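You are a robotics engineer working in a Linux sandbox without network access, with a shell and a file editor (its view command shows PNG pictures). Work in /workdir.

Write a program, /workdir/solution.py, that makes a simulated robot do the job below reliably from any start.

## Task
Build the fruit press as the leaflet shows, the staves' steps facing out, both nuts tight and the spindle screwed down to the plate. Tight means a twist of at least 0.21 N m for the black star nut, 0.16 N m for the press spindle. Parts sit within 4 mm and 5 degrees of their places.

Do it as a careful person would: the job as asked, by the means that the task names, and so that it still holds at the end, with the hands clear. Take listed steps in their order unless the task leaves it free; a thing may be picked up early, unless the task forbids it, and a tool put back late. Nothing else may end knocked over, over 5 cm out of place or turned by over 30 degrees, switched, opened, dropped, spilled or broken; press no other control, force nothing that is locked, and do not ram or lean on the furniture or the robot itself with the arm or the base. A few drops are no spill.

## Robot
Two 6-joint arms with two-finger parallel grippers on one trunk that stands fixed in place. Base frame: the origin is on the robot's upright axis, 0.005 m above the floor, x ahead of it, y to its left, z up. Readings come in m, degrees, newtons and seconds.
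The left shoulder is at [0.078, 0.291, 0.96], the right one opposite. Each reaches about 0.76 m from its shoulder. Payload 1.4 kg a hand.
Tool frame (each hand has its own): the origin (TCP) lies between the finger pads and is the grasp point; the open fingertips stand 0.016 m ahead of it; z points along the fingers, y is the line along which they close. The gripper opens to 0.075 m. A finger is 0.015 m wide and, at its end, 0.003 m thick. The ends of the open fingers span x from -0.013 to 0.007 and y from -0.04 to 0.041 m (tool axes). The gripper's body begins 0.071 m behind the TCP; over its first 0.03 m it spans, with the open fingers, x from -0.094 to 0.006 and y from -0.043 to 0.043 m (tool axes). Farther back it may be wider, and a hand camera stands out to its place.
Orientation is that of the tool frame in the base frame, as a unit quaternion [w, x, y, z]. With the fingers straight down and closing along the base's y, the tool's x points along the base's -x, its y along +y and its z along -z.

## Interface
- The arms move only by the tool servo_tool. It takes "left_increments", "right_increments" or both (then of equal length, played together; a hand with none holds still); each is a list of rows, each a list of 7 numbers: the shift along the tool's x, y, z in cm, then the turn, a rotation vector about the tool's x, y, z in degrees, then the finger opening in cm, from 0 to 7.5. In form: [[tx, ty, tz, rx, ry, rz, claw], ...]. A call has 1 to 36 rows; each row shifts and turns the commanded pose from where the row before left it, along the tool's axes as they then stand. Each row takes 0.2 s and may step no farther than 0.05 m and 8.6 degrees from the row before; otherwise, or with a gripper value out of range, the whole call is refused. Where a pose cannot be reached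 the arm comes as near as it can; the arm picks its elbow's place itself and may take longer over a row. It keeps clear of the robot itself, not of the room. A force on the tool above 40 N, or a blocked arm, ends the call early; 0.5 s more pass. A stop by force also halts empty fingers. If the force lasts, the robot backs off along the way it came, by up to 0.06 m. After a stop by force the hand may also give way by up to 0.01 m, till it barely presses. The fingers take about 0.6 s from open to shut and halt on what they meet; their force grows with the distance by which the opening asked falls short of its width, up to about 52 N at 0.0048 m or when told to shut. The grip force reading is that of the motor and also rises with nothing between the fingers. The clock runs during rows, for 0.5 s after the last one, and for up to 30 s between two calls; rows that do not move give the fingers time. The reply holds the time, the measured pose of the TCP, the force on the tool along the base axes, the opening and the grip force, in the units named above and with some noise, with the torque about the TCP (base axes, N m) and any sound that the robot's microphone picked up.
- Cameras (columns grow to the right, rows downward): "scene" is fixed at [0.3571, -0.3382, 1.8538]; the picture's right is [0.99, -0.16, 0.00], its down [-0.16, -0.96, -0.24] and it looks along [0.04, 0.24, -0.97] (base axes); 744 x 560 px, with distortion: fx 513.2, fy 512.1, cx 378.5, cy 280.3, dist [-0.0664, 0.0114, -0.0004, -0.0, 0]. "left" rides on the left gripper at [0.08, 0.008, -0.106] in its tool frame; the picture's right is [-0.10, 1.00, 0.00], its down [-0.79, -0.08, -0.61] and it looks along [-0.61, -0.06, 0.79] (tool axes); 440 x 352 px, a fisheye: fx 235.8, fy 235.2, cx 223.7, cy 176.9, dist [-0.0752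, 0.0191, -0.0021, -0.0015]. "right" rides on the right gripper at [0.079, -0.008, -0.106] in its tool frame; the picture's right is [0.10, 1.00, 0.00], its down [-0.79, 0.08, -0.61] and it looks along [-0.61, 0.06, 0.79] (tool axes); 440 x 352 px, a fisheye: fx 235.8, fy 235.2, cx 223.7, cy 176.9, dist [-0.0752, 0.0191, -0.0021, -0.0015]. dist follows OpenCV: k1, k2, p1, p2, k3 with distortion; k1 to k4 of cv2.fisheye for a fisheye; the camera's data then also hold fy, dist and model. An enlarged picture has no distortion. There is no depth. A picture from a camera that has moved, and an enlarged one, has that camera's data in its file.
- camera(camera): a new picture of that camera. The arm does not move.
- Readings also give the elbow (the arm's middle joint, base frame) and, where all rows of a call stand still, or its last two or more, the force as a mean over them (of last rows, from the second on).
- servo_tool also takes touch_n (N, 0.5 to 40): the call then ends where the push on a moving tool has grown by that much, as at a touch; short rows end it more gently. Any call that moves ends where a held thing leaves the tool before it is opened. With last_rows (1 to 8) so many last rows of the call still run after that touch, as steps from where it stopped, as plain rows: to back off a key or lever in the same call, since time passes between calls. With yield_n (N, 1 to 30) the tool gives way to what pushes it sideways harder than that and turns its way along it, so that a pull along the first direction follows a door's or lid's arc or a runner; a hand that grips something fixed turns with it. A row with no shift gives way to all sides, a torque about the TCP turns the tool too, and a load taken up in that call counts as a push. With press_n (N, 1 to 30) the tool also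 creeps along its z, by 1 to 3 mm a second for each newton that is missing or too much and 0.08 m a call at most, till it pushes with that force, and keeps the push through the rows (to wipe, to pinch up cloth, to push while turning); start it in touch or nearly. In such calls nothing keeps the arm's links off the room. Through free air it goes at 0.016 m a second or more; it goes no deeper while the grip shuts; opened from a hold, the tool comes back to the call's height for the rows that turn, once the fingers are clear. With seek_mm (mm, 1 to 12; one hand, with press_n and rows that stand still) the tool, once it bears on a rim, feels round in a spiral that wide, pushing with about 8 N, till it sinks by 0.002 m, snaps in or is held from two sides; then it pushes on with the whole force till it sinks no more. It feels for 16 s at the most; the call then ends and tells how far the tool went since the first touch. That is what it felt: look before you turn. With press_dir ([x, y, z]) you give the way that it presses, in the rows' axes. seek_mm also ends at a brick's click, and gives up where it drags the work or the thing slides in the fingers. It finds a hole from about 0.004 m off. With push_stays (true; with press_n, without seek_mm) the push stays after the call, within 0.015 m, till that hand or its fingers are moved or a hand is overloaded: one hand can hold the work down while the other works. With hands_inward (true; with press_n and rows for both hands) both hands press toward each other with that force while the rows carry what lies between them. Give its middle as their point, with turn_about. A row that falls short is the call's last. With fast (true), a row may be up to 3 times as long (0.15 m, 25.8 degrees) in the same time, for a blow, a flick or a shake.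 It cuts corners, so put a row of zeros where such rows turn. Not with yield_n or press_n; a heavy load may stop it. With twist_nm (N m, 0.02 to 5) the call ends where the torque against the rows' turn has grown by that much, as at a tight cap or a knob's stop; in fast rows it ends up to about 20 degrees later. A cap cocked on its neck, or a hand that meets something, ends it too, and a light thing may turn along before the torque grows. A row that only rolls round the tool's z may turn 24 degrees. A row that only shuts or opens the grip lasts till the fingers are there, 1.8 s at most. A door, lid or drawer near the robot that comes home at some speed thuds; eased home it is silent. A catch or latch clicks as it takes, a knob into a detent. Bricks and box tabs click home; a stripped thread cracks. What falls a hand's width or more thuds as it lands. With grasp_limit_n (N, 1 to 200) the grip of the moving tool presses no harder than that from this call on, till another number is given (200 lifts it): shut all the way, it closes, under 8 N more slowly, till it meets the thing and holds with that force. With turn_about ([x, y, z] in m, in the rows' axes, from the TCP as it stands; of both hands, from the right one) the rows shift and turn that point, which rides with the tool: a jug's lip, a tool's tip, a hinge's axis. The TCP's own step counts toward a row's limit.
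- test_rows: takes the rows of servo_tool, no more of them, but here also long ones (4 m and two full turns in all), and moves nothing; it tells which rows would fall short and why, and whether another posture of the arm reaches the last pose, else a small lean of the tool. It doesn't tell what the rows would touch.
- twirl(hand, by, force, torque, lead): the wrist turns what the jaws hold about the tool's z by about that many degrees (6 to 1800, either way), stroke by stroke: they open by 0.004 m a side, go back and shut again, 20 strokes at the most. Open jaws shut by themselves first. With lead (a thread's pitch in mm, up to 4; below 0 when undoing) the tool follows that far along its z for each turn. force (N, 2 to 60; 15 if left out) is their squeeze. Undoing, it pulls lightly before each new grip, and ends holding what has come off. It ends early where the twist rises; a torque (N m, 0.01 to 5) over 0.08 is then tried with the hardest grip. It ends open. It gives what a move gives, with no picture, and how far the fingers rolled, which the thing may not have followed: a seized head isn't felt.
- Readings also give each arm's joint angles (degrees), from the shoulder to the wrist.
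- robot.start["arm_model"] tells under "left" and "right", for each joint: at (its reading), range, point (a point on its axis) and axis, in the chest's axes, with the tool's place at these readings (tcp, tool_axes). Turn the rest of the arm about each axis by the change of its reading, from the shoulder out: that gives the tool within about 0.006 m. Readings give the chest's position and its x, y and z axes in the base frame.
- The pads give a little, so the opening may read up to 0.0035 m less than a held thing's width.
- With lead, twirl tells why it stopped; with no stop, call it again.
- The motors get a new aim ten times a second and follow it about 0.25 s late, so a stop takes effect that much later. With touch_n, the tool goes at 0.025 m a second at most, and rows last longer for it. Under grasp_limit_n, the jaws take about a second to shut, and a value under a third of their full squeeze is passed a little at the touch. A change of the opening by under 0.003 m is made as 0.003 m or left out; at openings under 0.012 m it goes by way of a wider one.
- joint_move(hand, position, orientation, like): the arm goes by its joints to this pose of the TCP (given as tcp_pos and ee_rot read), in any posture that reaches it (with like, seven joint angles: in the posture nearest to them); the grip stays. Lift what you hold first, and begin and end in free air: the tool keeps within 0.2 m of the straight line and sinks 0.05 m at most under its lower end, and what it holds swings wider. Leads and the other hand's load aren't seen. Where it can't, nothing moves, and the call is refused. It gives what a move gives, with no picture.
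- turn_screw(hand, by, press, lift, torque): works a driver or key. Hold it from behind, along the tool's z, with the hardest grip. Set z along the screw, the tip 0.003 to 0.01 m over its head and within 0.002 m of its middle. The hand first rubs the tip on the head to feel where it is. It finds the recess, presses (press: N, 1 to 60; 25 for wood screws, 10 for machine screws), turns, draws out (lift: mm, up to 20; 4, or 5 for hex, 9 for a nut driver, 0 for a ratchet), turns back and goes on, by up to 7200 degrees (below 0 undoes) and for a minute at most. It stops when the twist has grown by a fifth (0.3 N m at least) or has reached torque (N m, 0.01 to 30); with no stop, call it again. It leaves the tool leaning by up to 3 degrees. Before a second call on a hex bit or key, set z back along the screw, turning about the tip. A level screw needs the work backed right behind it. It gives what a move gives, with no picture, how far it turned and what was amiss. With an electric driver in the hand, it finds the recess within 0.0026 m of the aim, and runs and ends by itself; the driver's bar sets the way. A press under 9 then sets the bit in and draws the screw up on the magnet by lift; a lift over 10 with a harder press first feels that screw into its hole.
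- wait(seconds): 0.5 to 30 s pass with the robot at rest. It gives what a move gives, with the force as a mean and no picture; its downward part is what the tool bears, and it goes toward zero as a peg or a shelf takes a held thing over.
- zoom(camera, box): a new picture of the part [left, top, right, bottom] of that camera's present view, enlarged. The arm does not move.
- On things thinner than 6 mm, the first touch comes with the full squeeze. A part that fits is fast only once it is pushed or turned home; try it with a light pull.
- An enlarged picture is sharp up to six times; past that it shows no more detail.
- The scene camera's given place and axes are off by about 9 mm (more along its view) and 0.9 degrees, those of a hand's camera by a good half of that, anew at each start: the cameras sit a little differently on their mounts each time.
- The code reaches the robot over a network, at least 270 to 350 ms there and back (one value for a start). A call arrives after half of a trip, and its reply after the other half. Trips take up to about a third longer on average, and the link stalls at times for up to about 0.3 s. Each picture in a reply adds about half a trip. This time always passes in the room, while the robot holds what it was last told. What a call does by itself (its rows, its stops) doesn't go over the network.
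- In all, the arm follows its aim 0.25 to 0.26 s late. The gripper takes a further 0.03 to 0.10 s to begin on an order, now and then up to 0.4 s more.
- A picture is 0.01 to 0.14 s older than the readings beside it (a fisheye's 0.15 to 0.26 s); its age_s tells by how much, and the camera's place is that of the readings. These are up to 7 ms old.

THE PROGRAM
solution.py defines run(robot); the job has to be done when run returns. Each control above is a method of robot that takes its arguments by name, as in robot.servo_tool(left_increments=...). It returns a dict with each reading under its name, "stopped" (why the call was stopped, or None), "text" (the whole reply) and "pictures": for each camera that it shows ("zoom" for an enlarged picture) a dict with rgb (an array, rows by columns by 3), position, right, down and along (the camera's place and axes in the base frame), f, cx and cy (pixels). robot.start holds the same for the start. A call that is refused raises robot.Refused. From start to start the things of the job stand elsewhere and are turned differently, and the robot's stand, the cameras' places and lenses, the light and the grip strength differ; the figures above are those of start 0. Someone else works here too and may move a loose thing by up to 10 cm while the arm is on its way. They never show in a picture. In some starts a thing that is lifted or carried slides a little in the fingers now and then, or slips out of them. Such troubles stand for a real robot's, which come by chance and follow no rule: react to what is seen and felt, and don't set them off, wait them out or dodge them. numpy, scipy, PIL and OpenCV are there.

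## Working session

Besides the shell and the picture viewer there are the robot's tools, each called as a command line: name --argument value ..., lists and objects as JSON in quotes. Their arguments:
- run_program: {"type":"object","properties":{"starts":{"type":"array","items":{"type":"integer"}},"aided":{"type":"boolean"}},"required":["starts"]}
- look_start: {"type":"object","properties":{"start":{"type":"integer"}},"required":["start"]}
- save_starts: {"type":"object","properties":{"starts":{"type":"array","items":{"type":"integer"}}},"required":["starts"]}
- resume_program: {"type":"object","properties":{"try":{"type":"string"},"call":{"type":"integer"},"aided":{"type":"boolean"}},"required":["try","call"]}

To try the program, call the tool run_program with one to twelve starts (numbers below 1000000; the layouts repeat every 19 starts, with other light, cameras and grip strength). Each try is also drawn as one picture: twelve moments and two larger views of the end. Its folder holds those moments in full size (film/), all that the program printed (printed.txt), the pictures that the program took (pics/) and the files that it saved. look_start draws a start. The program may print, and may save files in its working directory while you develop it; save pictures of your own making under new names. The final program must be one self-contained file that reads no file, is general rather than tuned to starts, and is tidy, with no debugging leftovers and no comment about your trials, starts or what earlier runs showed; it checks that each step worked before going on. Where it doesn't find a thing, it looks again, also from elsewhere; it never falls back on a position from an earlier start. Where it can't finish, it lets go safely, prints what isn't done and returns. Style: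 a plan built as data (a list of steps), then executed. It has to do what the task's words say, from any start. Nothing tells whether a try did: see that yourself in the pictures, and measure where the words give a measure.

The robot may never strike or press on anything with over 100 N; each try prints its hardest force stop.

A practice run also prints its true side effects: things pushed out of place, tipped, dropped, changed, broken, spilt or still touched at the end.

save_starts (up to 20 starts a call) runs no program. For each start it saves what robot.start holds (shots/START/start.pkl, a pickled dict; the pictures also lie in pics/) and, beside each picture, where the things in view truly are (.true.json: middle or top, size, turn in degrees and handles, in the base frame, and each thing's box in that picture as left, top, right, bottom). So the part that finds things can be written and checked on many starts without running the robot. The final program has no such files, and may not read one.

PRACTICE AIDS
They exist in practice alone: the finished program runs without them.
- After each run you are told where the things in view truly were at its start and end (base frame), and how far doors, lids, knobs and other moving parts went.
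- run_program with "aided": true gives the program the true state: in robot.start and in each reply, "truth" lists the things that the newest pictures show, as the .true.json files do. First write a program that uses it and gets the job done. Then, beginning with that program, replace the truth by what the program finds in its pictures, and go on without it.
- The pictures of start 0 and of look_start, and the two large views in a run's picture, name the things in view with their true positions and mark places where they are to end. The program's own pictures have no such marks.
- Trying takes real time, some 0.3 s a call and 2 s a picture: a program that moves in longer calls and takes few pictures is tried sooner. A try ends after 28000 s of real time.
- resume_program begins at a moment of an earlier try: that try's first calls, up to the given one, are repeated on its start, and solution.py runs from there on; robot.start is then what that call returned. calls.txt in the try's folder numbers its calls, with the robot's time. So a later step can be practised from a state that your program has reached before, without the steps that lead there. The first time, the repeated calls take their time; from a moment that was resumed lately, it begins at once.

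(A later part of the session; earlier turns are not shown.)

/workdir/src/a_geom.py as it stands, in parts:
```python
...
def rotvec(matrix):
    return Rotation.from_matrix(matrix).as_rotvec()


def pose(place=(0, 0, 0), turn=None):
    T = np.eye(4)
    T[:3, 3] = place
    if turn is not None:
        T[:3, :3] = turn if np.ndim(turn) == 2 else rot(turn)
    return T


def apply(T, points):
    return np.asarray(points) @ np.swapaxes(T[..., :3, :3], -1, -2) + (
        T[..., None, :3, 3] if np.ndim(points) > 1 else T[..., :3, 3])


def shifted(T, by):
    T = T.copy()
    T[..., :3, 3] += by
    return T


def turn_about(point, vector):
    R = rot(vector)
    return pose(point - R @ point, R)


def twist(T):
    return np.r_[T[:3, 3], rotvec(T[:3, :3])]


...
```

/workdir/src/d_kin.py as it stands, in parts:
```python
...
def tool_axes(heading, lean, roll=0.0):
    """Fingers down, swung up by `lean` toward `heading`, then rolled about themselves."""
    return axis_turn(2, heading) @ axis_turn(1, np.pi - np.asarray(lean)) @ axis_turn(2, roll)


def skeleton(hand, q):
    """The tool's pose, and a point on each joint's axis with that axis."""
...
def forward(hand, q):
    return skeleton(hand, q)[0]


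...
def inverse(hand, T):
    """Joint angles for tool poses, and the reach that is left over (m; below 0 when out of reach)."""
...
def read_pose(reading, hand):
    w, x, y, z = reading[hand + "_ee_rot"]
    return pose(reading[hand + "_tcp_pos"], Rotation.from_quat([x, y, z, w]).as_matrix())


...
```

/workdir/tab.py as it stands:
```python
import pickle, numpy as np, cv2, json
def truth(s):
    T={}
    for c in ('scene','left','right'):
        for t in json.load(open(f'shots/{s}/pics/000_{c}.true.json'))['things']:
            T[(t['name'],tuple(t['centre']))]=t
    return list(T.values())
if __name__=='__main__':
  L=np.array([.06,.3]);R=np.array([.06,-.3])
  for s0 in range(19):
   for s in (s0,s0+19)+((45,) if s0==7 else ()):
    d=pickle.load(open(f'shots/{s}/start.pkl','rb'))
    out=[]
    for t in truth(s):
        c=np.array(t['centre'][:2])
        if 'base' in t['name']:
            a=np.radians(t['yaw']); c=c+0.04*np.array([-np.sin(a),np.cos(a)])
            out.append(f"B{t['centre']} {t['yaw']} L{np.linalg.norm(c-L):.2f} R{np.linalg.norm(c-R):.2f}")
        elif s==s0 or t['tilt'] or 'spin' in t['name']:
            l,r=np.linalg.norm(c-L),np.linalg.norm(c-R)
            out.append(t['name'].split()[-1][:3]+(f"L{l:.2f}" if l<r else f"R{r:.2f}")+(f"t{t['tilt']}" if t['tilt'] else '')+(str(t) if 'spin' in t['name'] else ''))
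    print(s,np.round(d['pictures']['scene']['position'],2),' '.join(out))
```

View /workdir/v/a.png

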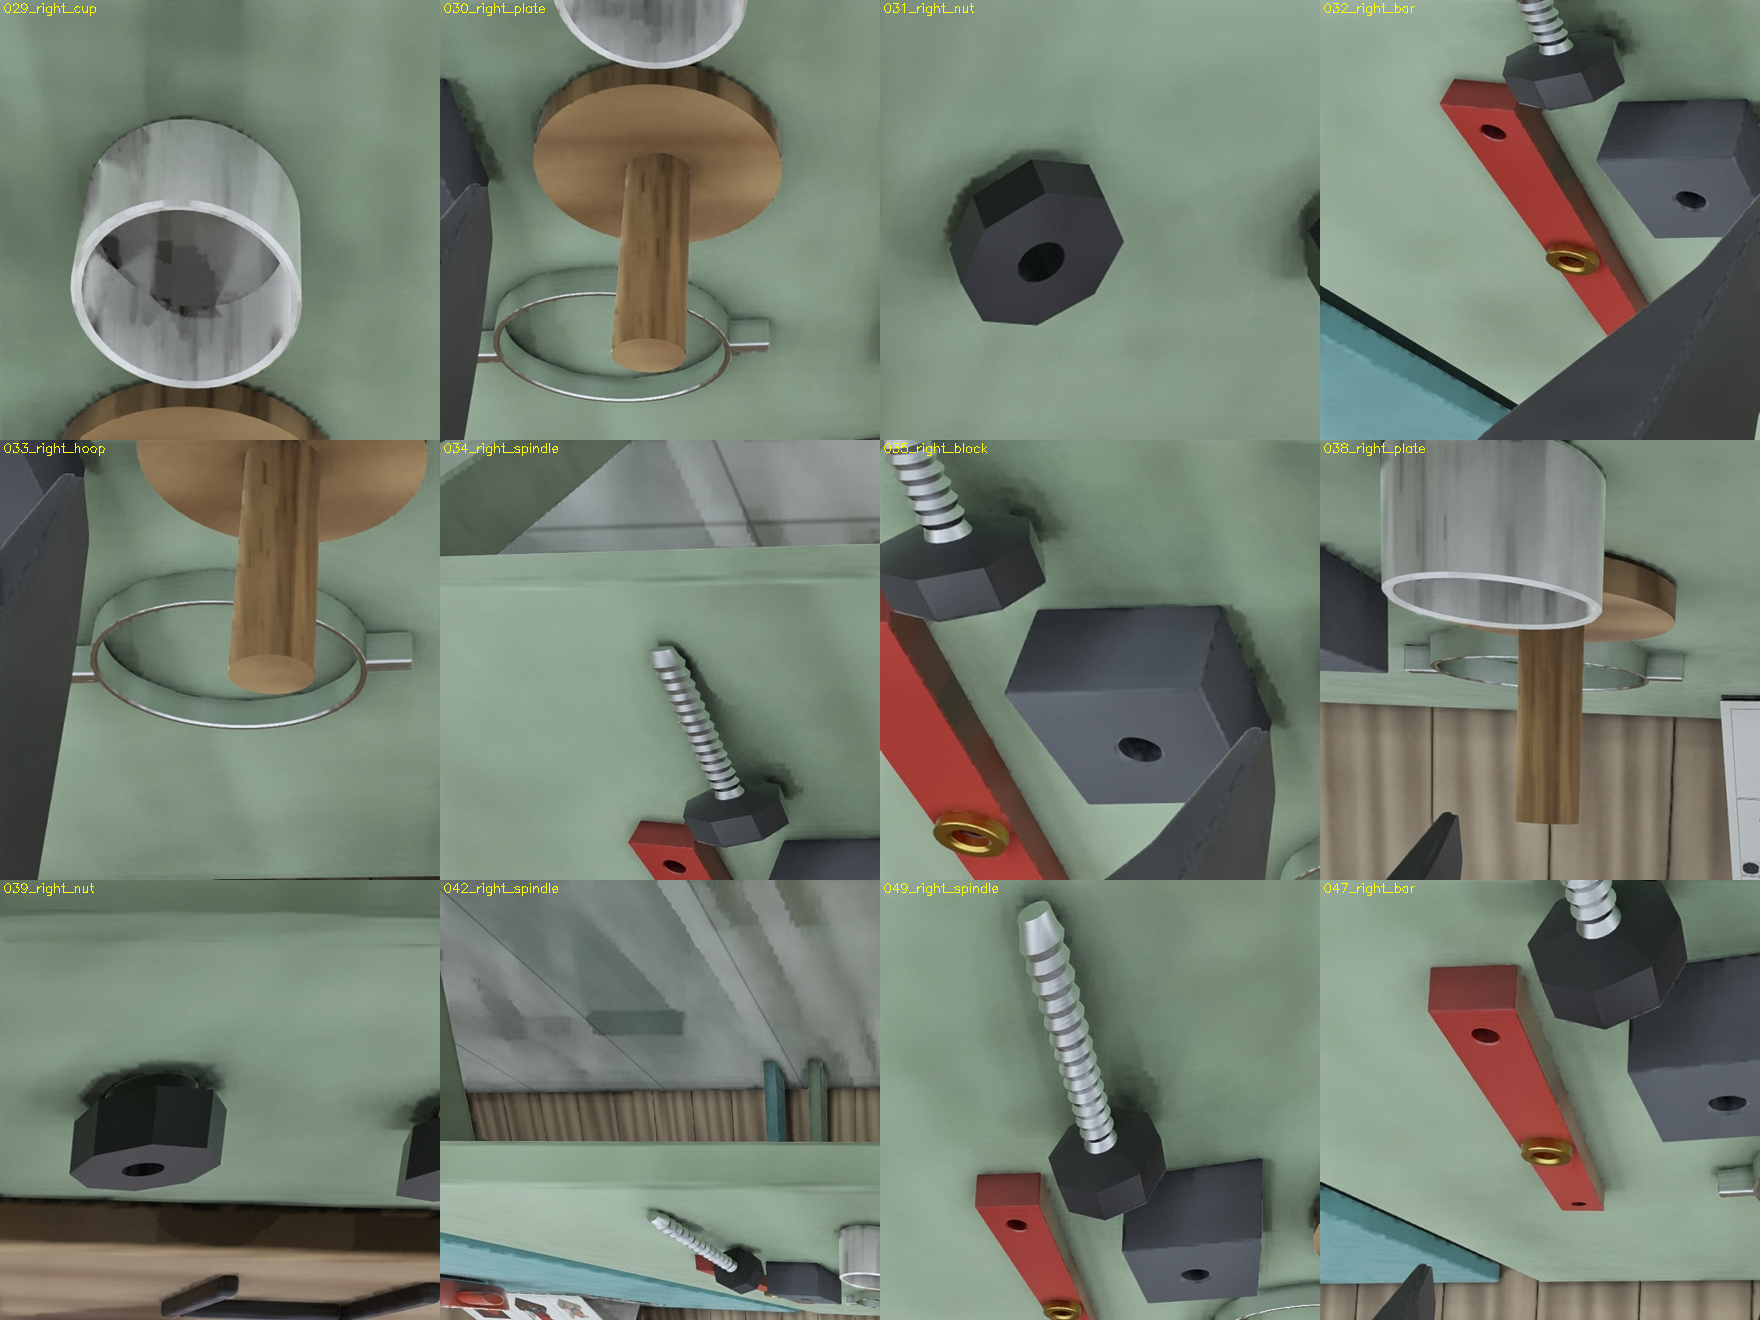

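View /workdir/v/b.png

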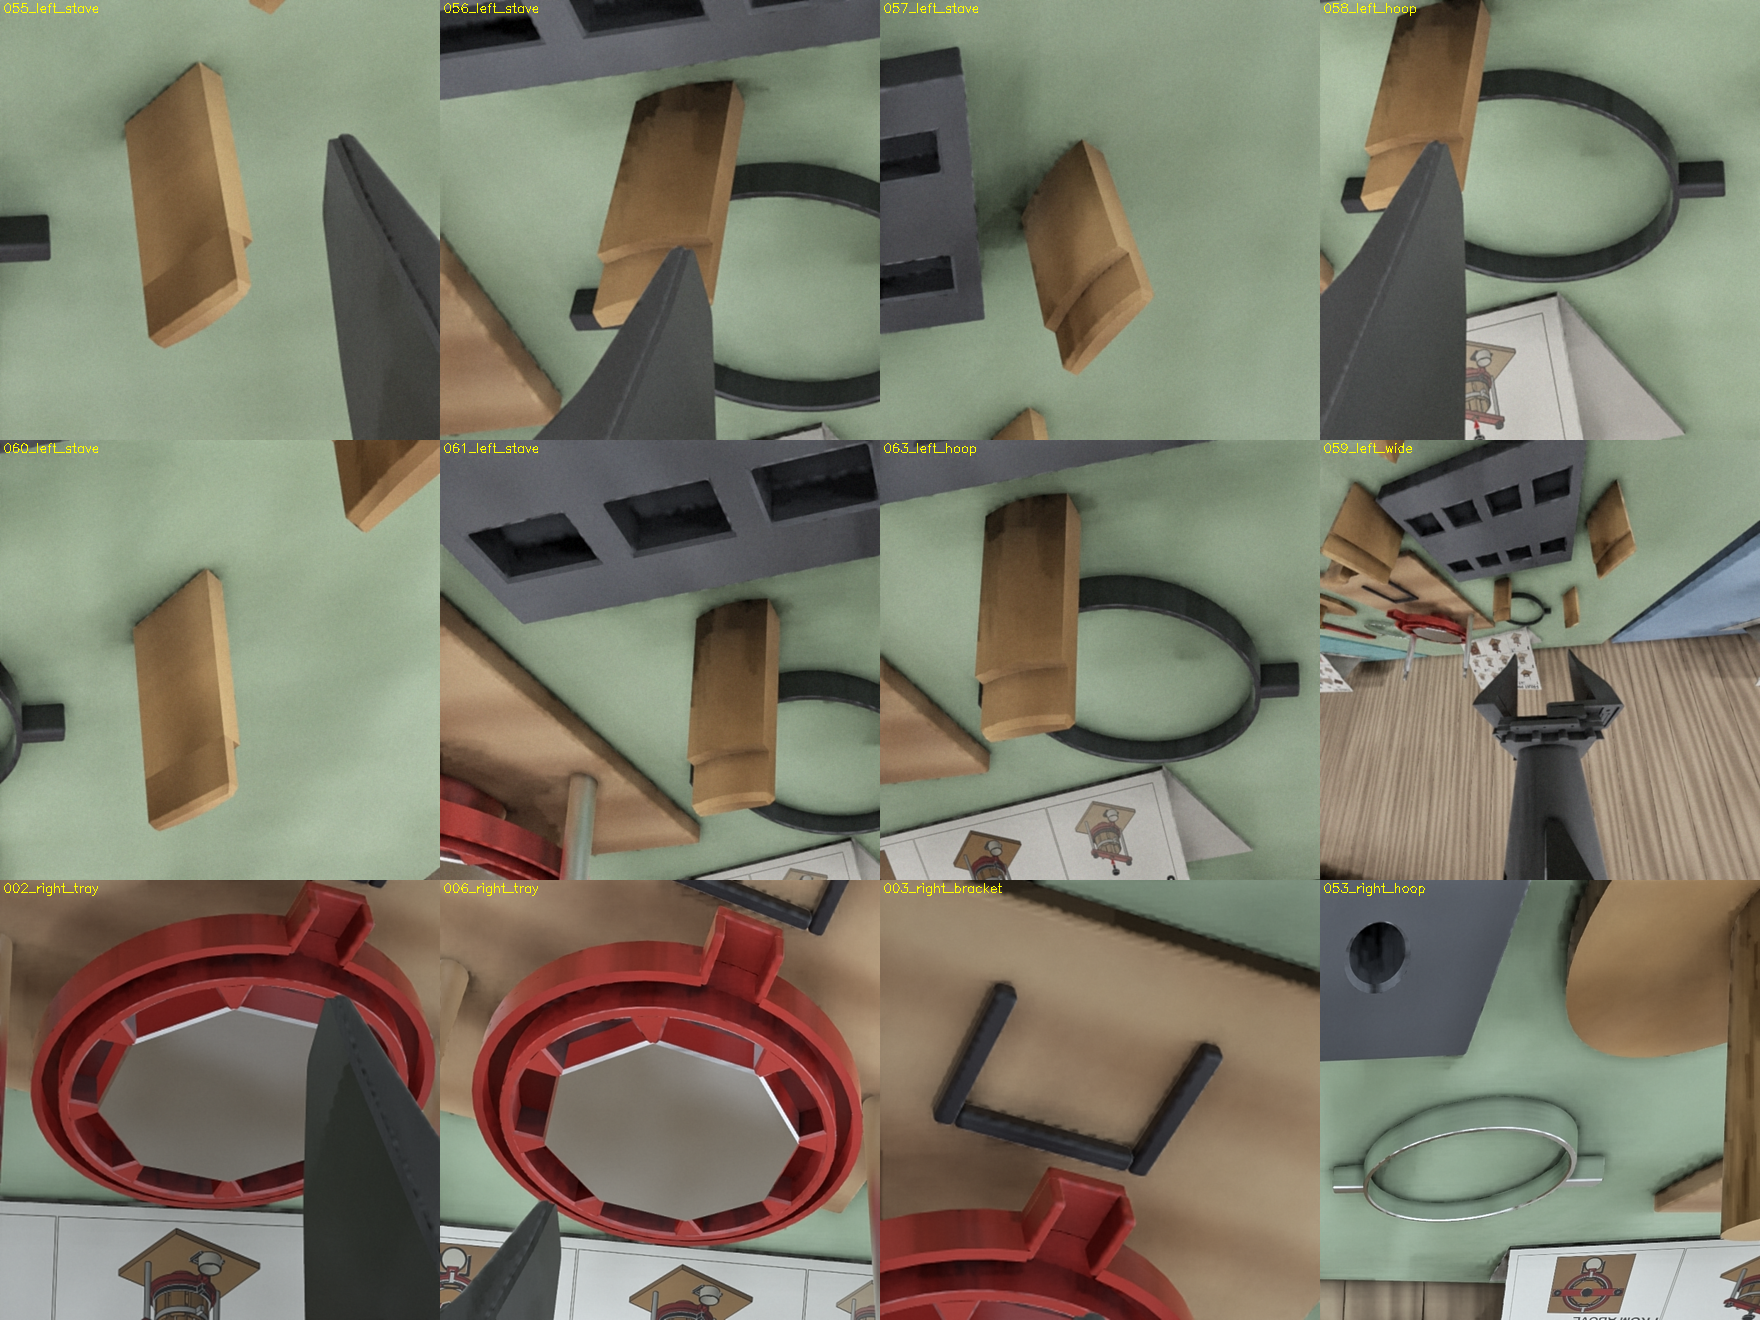

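```bash
cd /workdir && cat > dev/fitarm.py <<'E'
exec(open('dev/lib.py').read())
from scipy.optimize import least_squares
np.set_printoptions(precision=2,suppress=True,linewidth=200)
cal=pickle.load(open('dev/cal.pkl','rb'))
G={}
for d,h,r,C0,C in cal:
    if h!='scene' and 'cmd' in r: G.setdefault((d,h),[]).append((r,C0,C))
def grav(h,q):
    T,P,A=skeleton(h,q)
    ms=[(1,1.3,(P[1]+P[2])/2),(2,1.0,(P[2]+P[3])/2),(3,.45,(P[3]+P[4])/2),(4,.4,P[4]+.02*T[:3,2]),(5,.75,P[4]+.09*T[:3,2]+.01*T[:3,0])]
    return np.array([sum(np.cross(c-P[j],[0,0,-9.81*m])@A[j] for k,m,c in ms if k>=j) for j in range(6)])
for (d,h),g in G.items():
    Q=np.array([inverse(h,read_pose(r,h))[0] for r,_,_ in g]); M=inv(read_pose(g[0][0],h))@g[0][1]
    S=np.array([np.sign(r['cmd']-r['from']) for r,_,_ in g]); TG=np.array([grav(h,q) for q in Q])
    Cs=np.array([c for _,_,c in g])
    ctr=[t for t in json.load(open(f"shots/{d.split('start')[1]}/pics/000_scene.true.json"))['things'] if 'base' in t['name']][0]['centre']
    for name,use in (('off+mount',[1,1,0,0,0,0]),('+sag',[1,1,1,0,0,0]),('+sag+base',[1,1,1,0,1,0]),('+sag+dir',[1,1,1,1,0,0]),('+sag+gsign',[1,1,1,0,0,1])):
        sd=np.concatenate([np.array(s)*max(u,1e-6) for s,u in zip(([.03]*6,[.004]*3+[.01]*3,[.02]*6,[.02]*6,[.005]*3+[.02]*3,[.02]*6),use)])
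        def res(x,raw=False):
            p=(x*sd).reshape(-1,6)
            T=pose(p[4,:3],p[4,3:])@forward(h,Q+p[0]+p[2]*TG+p[3]*S+p[5]*np.tanh(TG/.05))@M@pose(p[1,:3],p[1,3:])
            e=np.array([np.r_[(c[:3,3]-t[:3,3])/MM,(apply(c@inv(t),ctr)-ctr)/MM,rotvec(c[:3,:3]@t[:3,:3].T)/DEG] for t,c in zip(T,Cs)])
            return e if raw else np.r_[(e*[.5,.5,.5,1,1,1,2,2,2]).ravel(),x]
        s=least_squares(res,np.zeros(len(sd)),loss='soft_l1',f_scale=2);e=res(s.x,1);p=(s.x*sd).reshape(-1,6)
        print(d[-7:],h,len(g),name,'rms',np.sqrt((e**2).mean(0)))
        if name in('+sag+dir','+sag+gsign','+sag'):print('   off',p[0]/DEG,'mount',p[1,:3]/MM,p[1,3:]/DEG,'sag',p[2]/DEG,(p[3]+p[5])/DEG)
print(TG.mean(0),TG.std(0))
E
python dev/fitarm.py
```

```text
_start0 left 18 off+mount rms [2.24 1.88 3.7  0.91 1.24 2.15 0.39 0.44 0.13]
_start0 left 18 +sag rms [2.05 1.58 3.25 0.8  1.24 1.06 0.3  0.42 0.11]
   off [-0.37 -2.65  2.46 -3.51  0.02 -2.66] mount [ -6.67  -2.91 -11.22] [-0.14  0.59  0.42] sag [0.   0.16 0.01 0.26 0.81 0.15] [-0.  0.  0. -0. -0.  0.]
_start0 left 18 +sag+base rms [0.77 0.76 1.48 0.63 0.67 0.55 0.12 0.2  0.1 ]
_start0 left 18 +sag+dir rms [2.04 1.58 3.1  0.78 1.22 1.03 0.31 0.41 0.11]
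   off [-0.38 -2.69  2.   -3.46  0.01 -2.67] mount [ -6.71  -2.9  -11.31] [-0.19  0.6   0.43] sag [-0.    0.16  0.08  0.19  0.8   0.17] [-0.07  0.01 -0.05 -0.07 -0.11  0.04]
_start0 left 18 +sag+gsign rms [1.99 1.57 3.25 0.82 1.23 1.04 0.32 0.42 0.1 ]
   off [-0.37 -1.89  1.75 -3.59  0.   -2.66] mount [ -6.67  -2.95 -11.12] [-0.17  0.58  0.41] sag [0.   0.16 0.   0.28 0.61 0.01] [-0.   -0.78  0.73  0.1   0.08  0.24]
_start0 right 18 off+mount rms [1.61 1.42 2.21 0.71 1.34 1.22 0.27 0.23 0.21]
_start0 right 18 +sag rms [1.24 1.09 1.81 0.79 1.22 0.79 0.17 0.24 0.19]
   off [-0.34 -1.74  1.44 -1.45 -0.75  2.3 ] mount [ 6.3  -5.32 -0.08] [ 0.23 -0.13 -0.11] sag [-0.    0.09 -0.01  0.46  0.99  0.17] [-0. -0.  0. -0.  0. -0.]
_start0 right 18 +sag+base rms [0.8  0.8  1.36 0.66 1.25 0.63 0.15 0.17 0.17]
_start0 right 18 +sag+dir rms [1.14 1.02 1.55 0.44 0.61 0.79 0.15 0.22 0.1 ]
   off [-0.23 -1.77  0.92 -1.37 -0.65  2.43] mount [ 6.15 -5.79 -0.33] [ 0.19 -0.12 -0.08] sag [0.   0.11 0.06 0.45 1.   0.11] [-0.17 -0.09 -0.18 -0.15 -0.12 -0.06]
_start0 right 18 +sag+gsign rms [1.23 1.05 1.8  0.74 1.23 0.79 0.18 0.25 0.19]
   off [-0.36 -1.23  1.   -1.01 -0.76  2.27] mount [ 6.35 -5.38  0.01] [ 0.22 -0.13 -0.11] sag [-0.    0.1  -0.01  0.5   0.9  -0.  ] [-0.   -0.53  0.43 -0.44  0.03  0.27]
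start14 left 18 off+mount rms [1.06 1.37 2.16 0.71 1.05 1.07 0.25 0.28 0.13]
start14 left 18 +sag rms [0.94 1.15 1.96 0.5  0.91 0.97 0.18 0.22 0.12]
   off [ 0.51 -0.43 -0.8   0.58  1.23  0.8 ] mount [2.92 4.09 0.93] [0.49 0.06 0.01] sag [-0.    0.06  0.11  0.39  0.04  0.33] [-0. -0. -0. -0.  0. -0.]
start14 left 18 +sag+base rms [0.75 0.9  1.24 0.52 0.82 0.67 0.16 0.16 0.12]
start14 left 18 +sag+dir rms [0.97 0.92 1.98 0.32 0.51 0.78 0.2  0.22 0.1 ]
   off [ 0.56 -0.23 -0.7   0.67  1.27  0.79] mount [2.71 4.01 0.42] [0.4  0.05 0.01] sag [-0.    0.06  0.06  0.38  0.23  0.13] [-0.13  0.01  0.   -0.04 -0.07 -0.16]
start14 left 18 +sag+gsign rms [0.85 1.13 1.95 0.48 0.87 0.92 0.19 0.21 0.11]
   off [ 0.51 -0.26 -0.67  0.46  1.26  0.78] mount [2.89 3.98 1.02] [0.45 0.06 0.01] sag [0.   0.06 0.12 0.38 0.48 0.02] [-0.   -0.11 -0.3   0.22 -0.11  0.36]
start14 right 18 off+mount rms [0.89 0.89 1.24 1.25 1.98 1.23 0.18 0.22 0.24]
start14 right 18 +sag rms [0.62 0.73 1.25 0.91 1.93 1.   0.21 0.15 0.23]
   off [-0.12  0.48 -2.1   1.03 -0.02 -1.58] mount [-3.28 -4.51 10.67] [-0.1   0.18  0.11] sag [ 0.   -0.    0.27  0.19 -0.05 -0.21] [-0. -0.  0. -0. -0. -0.]
start14 right 18 +sag+base rms [0.76 0.7  1.36 0.85 1.71 0.98 0.16 0.18 0.22]
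start14 right 18 +sag+dir rms [0.53 0.68 1.03 0.66 1.14 0.5  0.18 0.16 0.14]
   off [-0.13  0.48 -1.57  0.94  0.01 -1.58] mount [-3.07 -4.58 10.11] [-0.09  0.22  0.12] sag [-0.    0.01  0.17  0.22  0.02 -0.21] [-0.19 -0.1   0.    0.01 -0.16 -0.07]
start14 right 18 +sag+gsign rms [0.63 0.72 1.27 0.88 1.93 0.99 0.22 0.14 0.23]
   off [-0.12  0.32 -1.52  0.7  -0.02 -1.57] mount [-3.31 -4.46 10.65] [-0.08  0.18  0.11] sag [-0.   -0.    0.29  0.18  0.02  0.  ] [-0.    0.14 -0.64  0.31 -0.03 -0.25]
start20 left 18 off+mount rms [2.16 1.47 3.19 0.74 0.92 1.72 0.31 0.42 0.17]
start20 left 18 +sag rms [2.06 1.41 2.9  0.71 0.93 1.2  0.29 0.44 0.15]
   off [-0.82 -1.86  1.35 -2.66 -0.7   1.9 ] mount [ -1.77   1.26 -19.02] [-0.63  0.44  0.79] sag [-0.    0.12  0.04  0.2   0.34  0.09] [-0.  0. -0. -0.  0. -0.]
start20 left 18 +sag+base rms [0.61 0.8  1.   0.56 0.67 0.46 0.11 0.15 0.14]
start20 left 18 +sag+dir rms [1.89 1.41 2.81 0.45 0.89 1.32 0.29 0.4  0.12]
   off [-0.86 -1.97  0.98 -2.6  -0.77  1.9 ] mount [ -1.7    1.43 -19.16] [-0.67  0.4   0.73] sag [-0.    0.13  0.12 -0.03  0.29  0.04] [-0.09 -0.02 -0.07 -0.06 -0.09 -0.09]
start20 left 18 +sag+gsign rms [2.06 1.46 2.93 0.69 0.82 1.18 0.31 0.44 0.14]
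   off [-0.79 -1.34  0.96 -1.89 -0.71  1.94] mount [ -1.86   1.19 -18.86] [-0.64  0.42  0.78] sag [-0.    0.12  0.04  0.23 -0.15  0.01] [-0.   -0.57  0.42 -0.78  0.14  0.2 ]
start20 right 18 off+mount rms [1.4  1.49 1.35 1.19 1.2  0.55 0.22 0.16 0.21]
start20 right 18 +sag rms [1.31 1.49 1.33 1.14 1.2  0.44 0.2  0.17 0.22]
   off [ 0.36 -0.28 -0.36  0.4   1.14 -0.52] mount [ 3.88 -3.28 -2.37] [ 0.2   0.26 -0.07] sag [-0.    0.02  0.09  0.36  0.5  -0.11] [-0. -0. -0. -0.  0.  0.]
start20 right 18 +sag+base rms [0.74 0.8  0.89 0.69 0.97 0.43 0.14 0.13 0.13]
start20 right 18 +sag+dir rms [1.14 1.03 1.23 0.89 0.58 0.42 0.16 0.14 0.17]
   off [ 0.44 -0.2  -0.07  0.58  1.19 -0.44] mount [ 3.86 -3.23 -2.94] [ 0.17  0.23 -0.07] sag [ 0.    0.02  0.03  0.06  0.59 -0.06] [-0.18 -0.04 -0.04 -0.1  -0.07 -0.06]
start20 right 18 +sag+gsign rms [1.31 1.48 1.33 1.15 1.18 0.42 0.19 0.17 0.22]
   off [ 0.36 -0.2  -0.26  0.28  1.15 -0.5 ] mount [ 3.87 -3.27 -2.31] [ 0.18  0.25 -0.07] sag [-0.    0.02  0.09  0.36  0.37 -0.02] [-0.   -0.09 -0.11  0.13  0.05 -0.15]
_start3 left 18 off+mount rms [0.95 1.04 2.14 1.31 1.22 1.03 0.24 0.21 0.18]
_start3 left 18 +sag rms [0.95 0.96 2.01 1.26 1.23 1.06 0.2  0.2  0.18]
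   off [ 1.21 -0.11 -0.08  1.18  2.43 -1.06] mount [ 0.14  3.23 -5.35] [ 0.04  0.19 -0.  ] sag [0.   0.03 0.05 0.24 0.13 0.25] [-0. -0. -0. -0. -0.  0.]
_start3 left 18 +sag+base rms [0.7  0.8  1.57 1.02 1.1  0.89 0.14 0.12 0.16]
_start3 left 18 +sag+dir rms [1.02 0.78 2.04 0.64 0.57 0.75 0.21 0.23 0.12]
   off [ 1.31  0.02 -0.43  1.23  2.56 -0.98] mount [-0.61  2.78 -5.74] [-0.09  0.19  0.04] sag [-0.    0.05  0.04  0.49  0.65 -0.02] [-0.19 -0.08 -0.04 -0.04 -0.08 -0.15]
_start3 left 18 +sag+gsign rms [0.98 0.98 2.02 1.26 1.24 1.02 0.2  0.18 0.18]
   off [ 1.22 -0.06 -0.11  0.85  2.43 -1.06] mount [ 0.08  3.1  -5.24] [ 0.02  0.18 -0.01] sag [-0.    0.03  0.06  0.27  0.23  0.  ] [-0.   -0.03 -0.05  0.37 -0.01  0.24]
_start3 right 18 off+mount rms [3.45 4.06 2.75 2.04 3.57 3.52 0.56 0.47 0.33]
_start3 right 18 +sag rms [2.27 3.49 2.36 1.43 3.63 1.17 0.53 0.46 0.32]
   off [-1.48  3.76 -7.47  5.15 -0.61 -0.15] mount [ 1.29 -4.46  0.38] [0.14 0.34 0.17] sag [-0.   -0.16  0.68 -0.18 -0.65 -0.17] [-0. -0.  0.  0.  0.  0.]
_start3 right 18 +sag+base rms [0.78 0.81 1.17 0.79 1.71 0.7  0.16 0.19 0.22]
_start3 right 18 +sag+dir rms [2.09 3.36 2.49 1.33 2.5  0.83 0.48 0.48 0.32]
   off [-1.11  3.93 -6.84  4.79 -0.56  0.03] mount [ 0.2  -3.79 -0.65] [0.02 0.26 0.2 ] sag [ 0.   -0.15  0.6   0.03 -1.15 -0.1 ] [-0.32 -0.16 -0.04  0.07 -0.15 -0.02]
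_start3 right 18 +sag+gsign rms [2.26 3.41 2.37 1.46 3.44 1.19 0.57 0.46 0.31]
   off [-1.52  2.72 -5.93  3.88 -0.57 -0.16] mount [ 1.52 -4.72  0.57] [0.12 0.33 0.15] sag [ 0.   -0.16  0.69 -0.19 -1.3  -0.  ] [-0.    1.04 -1.62  1.34  0.24 -0.35]
[ 0.    5.93  5.69  0.63 -0.12  0.01] [0.   2.41 0.27 0.26 0.12 0.01]
```

```bash
cd /workdir && cat > dev/fitarm2.py <<'E'
exec(open('dev/fitarm.py').read().split("for (d,h),g in G.items():")[0])
def fk(h,Q,lk):
    # each joint frame gets a small 6-dof error
    T,P,A=skeleton(h,Q)
    ex=lk[0]*(P[:,2]-P[:,1])/UPPER+lk[1]*(P[:,3]-P[:,2])/FORE+lk[2]*(P[:,4]-P[:,3])/WRIST+lk[3]*A[:,1]
    return shifted(T,ex)
for (d,h),g in G.items():
    Q=np.array([inverse(h,read_pose(r,h))[0] for r,_,_ in g]); M=inv(read_pose(g[0][0],h))@g[0][1]
    S=np.array([np.clip((r['cmd']-r['from'])/DEG/2,-1,1) for r,_,_ in g]); TG=np.array([grav(h,q) for q in Q])
    Cs=np.array([c for _,_,c in g])
    ctr=[t for t in json.load(open(f"shots/{d.split('start')[1]}/pics/000_scene.true.json"))['things'] if 'base' in t['name']][0]['centre']
    for name,use in (('all',[1,1,1,1,1,0]),('links',[1,1,1,1,1,1])):
        sd=np.concatenate([np.array(s)*max(u,1e-6) for s,u in zip(([.03]*6,[.004]*3+[.01]*3,[.02]*6,[.02]*6,[.01]*3+[.03]*3,[.01]*6),use)])
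        def res(x,raw=False):
            p=(x*sd).reshape(-1,6)
            T=shifted(turn_about(SHOULDER[h],p[4,3:]),p[4,:3])@fk(h,Q+p[0]+p[2]*TG+p[3]*S,p[5])@M@pose(p[1,:3],p[1,3:])
            e=np.array([np.r_[(c[:3,3]-t[:3,3])/MM,(apply(c@inv(t),ctr)-ctr)/MM,rotvec(c[:3,:3]@t[:3,:3].T)/DEG] for t,c in zip(T,Cs)])
            return e if raw else np.r_[(e*[.5,.5,.5,2,2,2,4,4,4]).ravel(),x]
        s=least_squares(res,np.zeros(len(sd)),loss='soft_l1',f_scale=2);e=res(s.x,1);p=(s.x*sd).reshape(-1,6)
        print(d[-7:],h,len(g),name,'rms',np.sqrt((e**2).mean(0)),p[5,:4]/MM)
        if name=='all':print('   off',p[0]/DEG,'mount',p[1,:3]/MM,p[1,3:]/DEG,'sag',p[2]/DEG,'\n   dir',(p[3])/DEG,'base',p[4,:3]/MM,p[4,3:]/DEG)
r=g[0][0];print({k:v for k,v in r.items() if 'chest' in k}); r=g[9][0];print({k:v for k,v in r.items() if 'chest' in k})
E
python dev/fitarm2.py
```

```text
_start0 left 18 all rms [0.65 0.64 1.4  0.39 0.27 0.37 0.11 0.19 0.08] [ 0.  0. -0. -0.]
   off [-0.09  0.05 -0.13 -3.2   0.24 -2.72] mount [-5.11 -3.84 -5.65] [0.24 0.33 0.18] sag [ 0.    0.04  0.08  0.37  0.22 -0.2 ] 
   dir [-0.19 -0.03 -0.   -0.04 -0.18 -0.07] base [-10.49   4.22   0.61] [ 0.4  -0.78 -0.09]
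_start0 left 18 links rms [0.65 0.58 1.39 0.4  0.26 0.35 0.11 0.19 0.07] [ 0.89 -1.06  0.57  0.1 ]
_start0 right 18 all rms [0.52 0.6  1.02 0.27 0.35 0.38 0.1  0.12 0.07] [-0. -0.  0. -0.]
   off [-0.25  0.37 -0.6  -1.11 -0.83  2.3 ] mount [ 5.3  -5.8   1.74] [0.38 0.01 0.03] sag [0.   0.03 0.12 0.17 0.83 0.01] 
   dir [-0.24 -0.07 -0.06 -0.06 -0.18 -0.08] base [-6.53 -0.5  -0.77] [-0.02 -0.8  -0.25]
_start0 right 18 links rms [0.52 0.58 0.98 0.26 0.35 0.38 0.1  0.11 0.07] [-0.34 -0.99  0.59 -0.6 ]
start14 left 18 all rms [0.53 0.64 1.07 0.24 0.41 0.42 0.12 0.12 0.08] [ 0.  0. -0.  0.]
   off [0.29 0.49 0.41 0.28 1.49 0.69] mount [3.39 3.87 1.85] [ 0.63 -0.05 -0.12] sag [ 0.    0.03 -0.07  0.46  0.77  0.17] 
   dir [-0.16 -0.05  0.01 -0.02 -0.1  -0.11] base [-0.4   0.83  0.77] [ 0.13 -0.95  0.29]
start14 left 18 links rms [0.51 0.61 0.94 0.27 0.4  0.38 0.11 0.11 0.08] [ 0.16 -1.81 -2.12 -0.27]
start14 right 18 all rms [0.54 0.74 1.26 0.45 0.39 0.52 0.12 0.16 0.1 ] [-0. -0. -0. -0.]
   off [ 0.07  0.22 -1.06  1.26  0.04 -1.35] mount [-3.4  -3.33  8.49] [-0.07  0.21  0.16] sag [-0.    0.04  0.15  0.13  0.61 -0.36] 
   dir [-0.21 -0.09 -0.02 -0.03 -0.14 -0.06] base [ 4.4  -0.34 -2.7 ] [-0.02 -0.59  0.07]
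start14 right 18 links rms [0.56 0.74 1.26 0.44 0.39 0.5  0.12 0.17 0.1 ] [-0.29  0.12 -1.67  0.01]
start20 left 18 all rms [0.58 0.5  0.95 0.3  0.38 0.27 0.09 0.12 0.1 ] [ 0.  0. -0. -0.]
   off [-0.28  0.55 -0.56 -2.54 -0.54  2.06] mount [  0.48  -0.97 -13.8 ] [-0.45  0.14  0.34] sag [-0.    0.03  0.13  0.38  0.56  0.07] 
   dir [-0.14 -0.06 -0.03 -0.02 -0.09 -0.09] base [-8.63  1.86  1.25] [ 0.25 -1.23 -0.28]
start20 left 18 links rms [0.6  0.59 0.96 0.27 0.35 0.26 0.1  0.12 0.1 ] [ 0.43  1.35 -1.67  0.57]
start20 right 18 all rms [0.55 0.4  0.83 0.29 0.36 0.37 0.09 0.1  0.08] [ 0. -0. -0. -0.]
   off [-0.11 -0.24 -0.69  1.03  1.15 -0.83] mount [ 1.87 -2.69 -4.77] [0.09 0.51 0.15] sag [ 0.    0.03  0.07  0.13  0.47 -0.02] 
   dir [-0.18 -0.08 -0.08 -0.11 -0.11 -0.03] base [-0.58  6.19 -4.14] [-0.06 -0.27 -0.11]
start20 right 18 links rms [0.56 0.41 0.82 0.26 0.36 0.35 0.09 0.1  0.08] [ 0.15 -0.31  2.73 -0.68]
_start3 left 18 all rms [0.5  0.5  1.34 0.43 0.44 0.24 0.14 0.12 0.08] [-0. -0.  0. -0.]
   off [ 0.76  0.29 -0.47  1.32  2.75 -0.96] mount [ 1.5   1.9  -5.64] [-0.12 -0.02 -0.24] sag [-0.    0.05  0.08  0.42  1.13 -0.33] 
   dir [-0.23 -0.1  -0.02 -0.04 -0.17 -0.11] base [-0.61 -2.13  0.28] [ 0.27 -0.83  0.76]
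_start3 left 18 links rms [0.5  0.49 1.34 0.44 0.43 0.24 0.14 0.12 0.08] [-0.25  0.41  0.29 -0.13]
_start3 right 18 all rms [0.76 0.61 1.22 0.45 0.46 0.51 0.1  0.15 0.07] [-0.  0. -0.  0.]
   off [ 0.17  0.39  0.22  4.34 -0.36  1.3 ] mount [-0.45  0.21 -5.81] [-0.12  0.06  0.26] sag [-0.    0.04  0.01  0.49  0.97 -0.27] 
   dir [-0.24 -0.07 -0.01 -0.04 -0.13 -0.07] base [19.56 -4.87 -2.67] [-0.24 -0.74  0.17]
_start3 right 18 links rms [0.79 0.57 1.2  0.44 0.45 0.5  0.1  0.15 0.08] [-0.47  0.06  1.23  0.73]
{'chest position': [0.0, -0.0, 0.96], 'chest axes': [[1.0, 0.0, 0.0], [0.0, 1.0, 0.0], [0.0, 0.0, 1.0]]}
{'chest position': [0.0, -0.0, 0.96], 'chest axes': [[1.0, 0.0, 0.0], [0.0, 1.0, 0.0], [0.0, 0.0, 1.0]]}
```

```bash
cd /workdir && cat > dev/stat.py <<'E'
import sys; sys.path.insert(0,'.')
from tab import *
L=np.array([.06,.3]);R=np.array([.06,-.3])
def d(c):
    l,r=np.linalg.norm(c-L),np.linalg.norm(c-R); return (l,'L') if l<r else (r,'R')
f=lambda x:f'{x[1]}{round(x[0]*100)}'
for s in sorted(range(76),key=lambda s:s%19):
    T=truth(s); g=lambda n:[np.array(t['centre'][:2]) for t in T if n in t['name']]
    b=[t for t in T if 'base' in t['name']][0];a=np.radians(b['yaw']);c=np.array(b['centre'][:2])+.03*np.array([-np.sin(a),np.cos(a)]);u=.102*np.array([np.cos(a),np.sin(a)])
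    print(f"{s:2d} {b['yaw']:4.0f} c{f(d(c))} p{f(d(c-u))},{f(d(c+u))}",*[n[:2]+':'+','.join(f(x) for x in sorted(map(d,g(n)))[-k:]) for n,k in(('stave',2),('black hoop',1),('narrow',1),('plate',1),('cup',1),('bar',1),('nut',1))])
E
python dev/stat.py
```

```text
 0  -84 cR59 pL57,R57 st:L44,L48 bl:L54 na:R61 pl:R45 cu:R35 ba:R56 nu:R38
19  -84 cR69 pL66,R66 st:L54,L58 bl:L64 na:R70 pl:R55 cu:R45 ba:R66 nu:R47
38  -84 cL64 pL59,R62 st:L48,L53 bl:L58 na:R65 pl:R50 cu:R40 ba:R59 nu:R45
57  -84 cR72 pL73,R71 st:L60,L63 bl:L70 na:R76 pl:R60 cu:R50 ba:R72 nu:R50
 1  -85 cR65 pL68,R64 st:L57,L73 bl:L66 na:R67 pl:R46 cu:R44 ba:R36 nu:L51
20  -85 cR57 pL56,R55 st:L47,L63 bl:L55 na:R57 pl:R36 cu:R38 ba:R26 nu:R44
39  -85 cR57 pL56,R55 st:L47,L63 bl:L55 na:R57 pl:R36 cu:R38 ba:R26 nu:R44
58  -85 cR57 pL56,R55 st:L47,L63 bl:L55 na:R57 pl:R36 cu:R38 ba:R26 nu:R44
 2  -89 cR58 pL57,R54 st:L49,L63 bl:L50 na:R59 pl:R44 cu:R34 ba:R30 nu:R40
21  -89 cR67 pL66,R64 st:L58,L73 bl:L59 na:R69 pl:R54 cu:R44 ba:R40 nu:R48
40  -89 cR58 pL57,R54 st:L49,L63 bl:L50 na:R59 pl:R44 cu:R34 ba:R30 nu:R40
59  -89 cR58 pL57,R54 st:L49,L63 bl:L50 na:R59 pl:R44 cu:R34 ba:R30 nu:R40
 3  -98 cR56 pR60,R54 st:L51,L53 bl:L61 na:R60 pl:R40 cu:R28 ba:R35 nu:R41
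22  -98 cR56 pR60,R54 st:L51,L53 bl:L61 na:R60 pl:R40 cu:R28 ba:R35 nu:R41
41  -98 cR56 pR60,R54 st:L51,L53 bl:L61 na:R60 pl:R40 cu:R28 ba:R35 nu:R41
60  -98 cR56 pR60,R54 st:L51,L53 bl:L61 na:R60 pl:R40 cu:R28 ba:R35 nu:R41
 4  -95 cR57 pL62,R54 st:L49,L53 bl:L59 na:R67 pl:R38 cu:R32 ba:R29 nu:L42
23  -95 cR60 pR64,R57 st:L54,L57 bl:L65 na:R73 pl:R43 cu:R35 ba:R35 nu:L49
42  -95 cR57 pL62,R54 st:L49,L53 bl:L59 na:R67 pl:R38 cu:R32 ba:R29 nu:L42
61  -95 cR57 pL62,R54 st:L49,L53 bl:L59 na:R67 pl:R38 cu:R32 ba:R29 nu:L42
 5  -91 cL70 pL67,R69 st:L55,L58 bl:L71 na:R65 pl:R49 cu:R48 ba:R37 nu:L50
24  -91 cR66 pL63,R62 st:L48,L52 bl:L66 na:R59 pl:R43 cu:R41 ba:R31 nu:L47
43  -91 cR66 pL63,R62 st:L48,L52 bl:L66 na:R59 pl:R43 cu:R41 ba:R31 nu:L47
62  -91 cR66 pL63,R62 st:L48,L52 bl:L66 na:R59 pl:R43 cu:R41 ba:R31 nu:L47
 6 -130 cR44 pR51,R40 st:R66,L68 bl:R73 na:R45 pl:R26 cu:R24 ba:R15 nu:R61
25  -85 cR60 pR58,R63 st:R71,R73 bl:R65 na:R83 pl:R59 cu:R45 ba:R54 nu:R63
44  -85 cR64 pR63,R66 st:R76,R77 bl:L70 na:R84 pl:R60 cu:R47 ba:R54 nu:R69
63 -130 cR46 pR51,R43 st:L67,R70 bl:R72 na:R52 pl:R31 cu:R25 ba:R21 nu:R61
 7 -128 cR54 pR63,R47 st:R77,L79 bl:L75 na:R47 pl:R34 cu:R39 ba:R12 nu:R51
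26 -128 cR56 pR65,R47 st:L77,R78 bl:L72 na:R45 pl:R33 cu:R42 ba:R13 nu:L47
45 -128 cR54 pR63,R47 st:R77,L79 bl:L75 na:R47 pl:R34 cu:R39 ba:R12 nu:R51
64  -83 cL61 pL56,R62 st:L52,L66 bl:L54 na:R70 pl:R55 cu:R45 ba:R37 nu:L46
 8  -51 cR54 pR51,R59 st:L70,R80 bl:L84 na:R36 pl:R27 cu:R37 ba:R17 nu:L50
27  -51 cR54 pR51,R59 st:L71,R80 bl:L84 na:R36 pl:R27 cu:R37 ba:R17 nu:L50
46  -51 cR54 pR51,R59 st:L71,R80 bl:L84 na:R36 pl:R27 cu:R37 ba:R17 nu:L50
65  -51 cR54 pR51,R59 st:L70,R80 bl:L84 na:R36 pl:R27 cu:R37 ba:R17 nu:L50
 9  -93 cR59 pL62,R56 st:L51,L52 bl:L61 na:R64 pl:R41 cu:R39 ba:R31 nu:R40
28  -93 cR59 pL62,R56 st:L51,L52 bl:L61 na:R64 pl:R41 cu:R39 ba:R31 nu:R40
47  -93 cR59 pL62,R56 st:L51,L52 bl:L61 na:R64 pl:R41 cu:R39 ba:R31 nu:R40
66  -93 cR62 pR66,R60 st:L57,L58 bl:L67 na:R70 pl:R46 cu:R41 ba:R36 nu:L43
10  -83 cR60 pR63,R59 st:L57,L63 bl:L66 na:R72 pl:R42 cu:R35 ba:R35 nu:R43
29  -83 cR60 pR63,R59 st:L57,L63 bl:L66 na:R72 pl:R42 cu:R35 ba:R35 nu:R43
48  -83 cR60 pR63,R59 st:L57,L63 bl:L66 na:R72 pl:R42 cu:R35 ba:R35 nu:R43
67  -83 cR60 pR63,R59 st:L57,L63 bl:L66 na:R72 pl:R42 cu:R35 ba:R35 nu:R43
11  -96 cR59 pR63,R56 st:L57,R70 bl:L69 na:R69 pl:R44 cu:R36 ba:R33 nu:R49
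30  -96 cR59 pR63,R56 st:L57,R70 bl:L69 na:R69 pl:R44 cu:R36 ba:R33 nu:R49
49  -96 cR66 pR70,R62 st:L60,L74 bl:L74 na:R73 pl:R49 cu:R43 ba:R37 nu:L53
68  -96 cR59 pR63,R56 st:L57,R70 bl:L69 na:R69 pl:R44 cu:R36 ba:R33 nu:R49
12 -127 cR50 pR58,R43 st:R68,L68 bl:R86 na:R37 pl:R25 cu:R30 ba:R14 nu:L49
31 -127 cR46 pR51,R43 st:R60,R64 bl:R77 na:R46 pl:R28 cu:R23 ba:R21 nu:R47
50 -127 cR49 pR52,R48 st:R59,R66 bl:R78 na:R52 pl:R34 cu:R26 ba:R28 nu:R44
69  -82 cL58 pL54,R63 st:L49,L69 bl:L68 na:R61 pl:R45 cu:R44 ba:R35 nu:L33
13  -73 cL69 pL64,R75 st:L63,L73 bl:L66 na:R73 pl:R56 cu:L54 ba:R45 nu:R49
32  -73 cL69 pL64,R75 st:L63,L73 bl:L66 na:R73 pl:R56 cu:L54 ba:R45 nu:R49
51  -73 cL69 pL64,R75 st:L63,L73 bl:L66 na:R73 pl:R56 cu:L54 ba:R45 nu:R49
70  -73 cL69 pL64,R75 st:L63,L73 bl:L66 na:R73 pl:R56 cu:L54 ba:R45 nu:R49
14  -89 cR63 pL64,R60 st:L49,L49 bl:L63 na:R61 pl:R45 cu:R41 ba:R37 nu:R42
33  -89 cR63 pL64,R60 st:L49,L49 bl:L63 na:R61 pl:R45 cu:R41 ba:R37 nu:R42
52  -89 cR63 pL64,R60 st:L49,L49 bl:L63 na:R61 pl:R45 cu:R41 ba:R37 nu:R42
71  -89 cR63 pL64,R60 st:L49,L49 bl:L63 na:R61 pl:R45 cu:R41 ba:R37 nu:R42
15 -124 cR52 pR60,R44 st:L60,L67 bl:L73 na:R35 pl:R27 cu:R36 ba:R13 nu:L45
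34 -124 cR52 pR60,R44 st:L60,L67 bl:L73 na:R35 pl:R27 cu:R36 ba:R13 nu:L45
53  -79 cR68 pL69,R68 st:L52,L59 bl:L67 na:R70 pl:R53 cu:R46 ba:R46 nu:R52
72 -124 cR52 pR60,R44 st:L60,L67 bl:L73 na:R35 pl:R27 cu:R36 ba:R13 nu:L45
16 -100 cR60 pR65,R57 st:L56,L61 bl:L67 na:R60 pl:R41 cu:R35 ba:R32 nu:L49
35 -100 cR58 pL63,R53 st:L52,L55 bl:L62 na:R54 pl:R37 cu:R33 ba:R27 nu:L42
54 -100 cR63 pR68,R61 st:L61,L67 bl:L72 na:R65 pl:R46 cu:R37 ba:R37 nu:R52
73 -100 cR58 pL63,R53 st:L52,L55 bl:L62 na:R54 pl:R37 cu:R33 ba:R27 nu:L42
17 -101 cR56 pR62,R52 st:L49,L72 bl:L57 na:R56 pl:R35 cu:R30 ba:R34 nu:R39
36 -101 cR56 pR62,R52 st:L49,L72 bl:L57 na:R56 pl:R35 cu:R30 ba:R34 nu:R39
55 -101 cR56 pR62,R52 st:L49,L72 bl:L57 na:R56 pl:R35 cu:R30 ba:R34 nu:R39
74 -101 cR56 pR62,R52 st:L49,L72 bl:L57 na:R56 pl:R35 cu:R30 ba:R34 nu:R39
18  -94 cR59 pR64,R56 st:L54,R75 bl:L62 na:R61 pl:R43 cu:R36 ba:R33 nu:R45
37  -94 cR63 pR66,R60 st:L59,R77 bl:L68 na:R67 pl:R48 cu:R39 ba:R39 nu:R46
56  -94 cR59 pR64,R56 st:L54,R75 bl:L62 na:R61 pl:R43 cu:R36 ba:R33 nu:R45
75  -94 cR59 pR64,R56 st:L54,R75 bl:L62 na:R61 pl:R43 cu:R36 ba:R33 nu:R45
```

```bash
cd /workdir && cp solution.py dev/collect_cal.py && cat > solution.py <<'E'
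exec(open('/workdir/dev/lib.py').read())
def run(robot):
    C={h:read_pose(robot.start,h) for h in HANDS}; log=[]
    def send(Q,tag,**k):
        a={}
        for h in HANDS:
            Ts=[C[h],*forward(h,np.array(Q[h]))];C[h]=Ts[-1]
            a[h+'_increments']=[[*map(float,twist(inv(A)@B)*[100,100,100,1/DEG,1/DEG,1/DEG]),7.5] for A,B in zip(Ts,Ts[1:])]
        r=robot.servo_tool(**a,**k); log.append((tag,{h:Q[h][-1] for h in HANDS},r))
    q={'left':inverse('left',pose([.5,.25,.95],tool_axes(-.3,.6)))[0],'right':inverse('right',pose([.66,-.3,.93],tool_axes(0.1,1.)))[0]}
    send({h:np.linspace(inverse(h,C[h])[0],q[h],25) for h in HANDS},'go')
    for tag,d,n in (('up',.12,30),('down',-.12,36),('up',.12,30),('still',0,5),('fine',.03,16)):
        for i in range(n):
            q={h:q[h]+d*DEG*np.array([1,1,-1,1,1,1]) for h in HANDS}; send({h:[q[h]] for h in HANDS},tag)
    for rep in range(2):
      for d,n in ((-.5,10),(.5,10),(-2,4),(2,4)):
        send({h:q[h]+d*DEG*np.array([1,1,-1,1,1,1])*np.arange(1,n+1)[:,None] for h in HANDS},'move'); q=log[-1][1]
        for i in range(3): send({h:[q[h]] for h in HANDS},'still')
    pickle.dump(log,open('log.pkl','wb'))
E
```

```text
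(no output)
```

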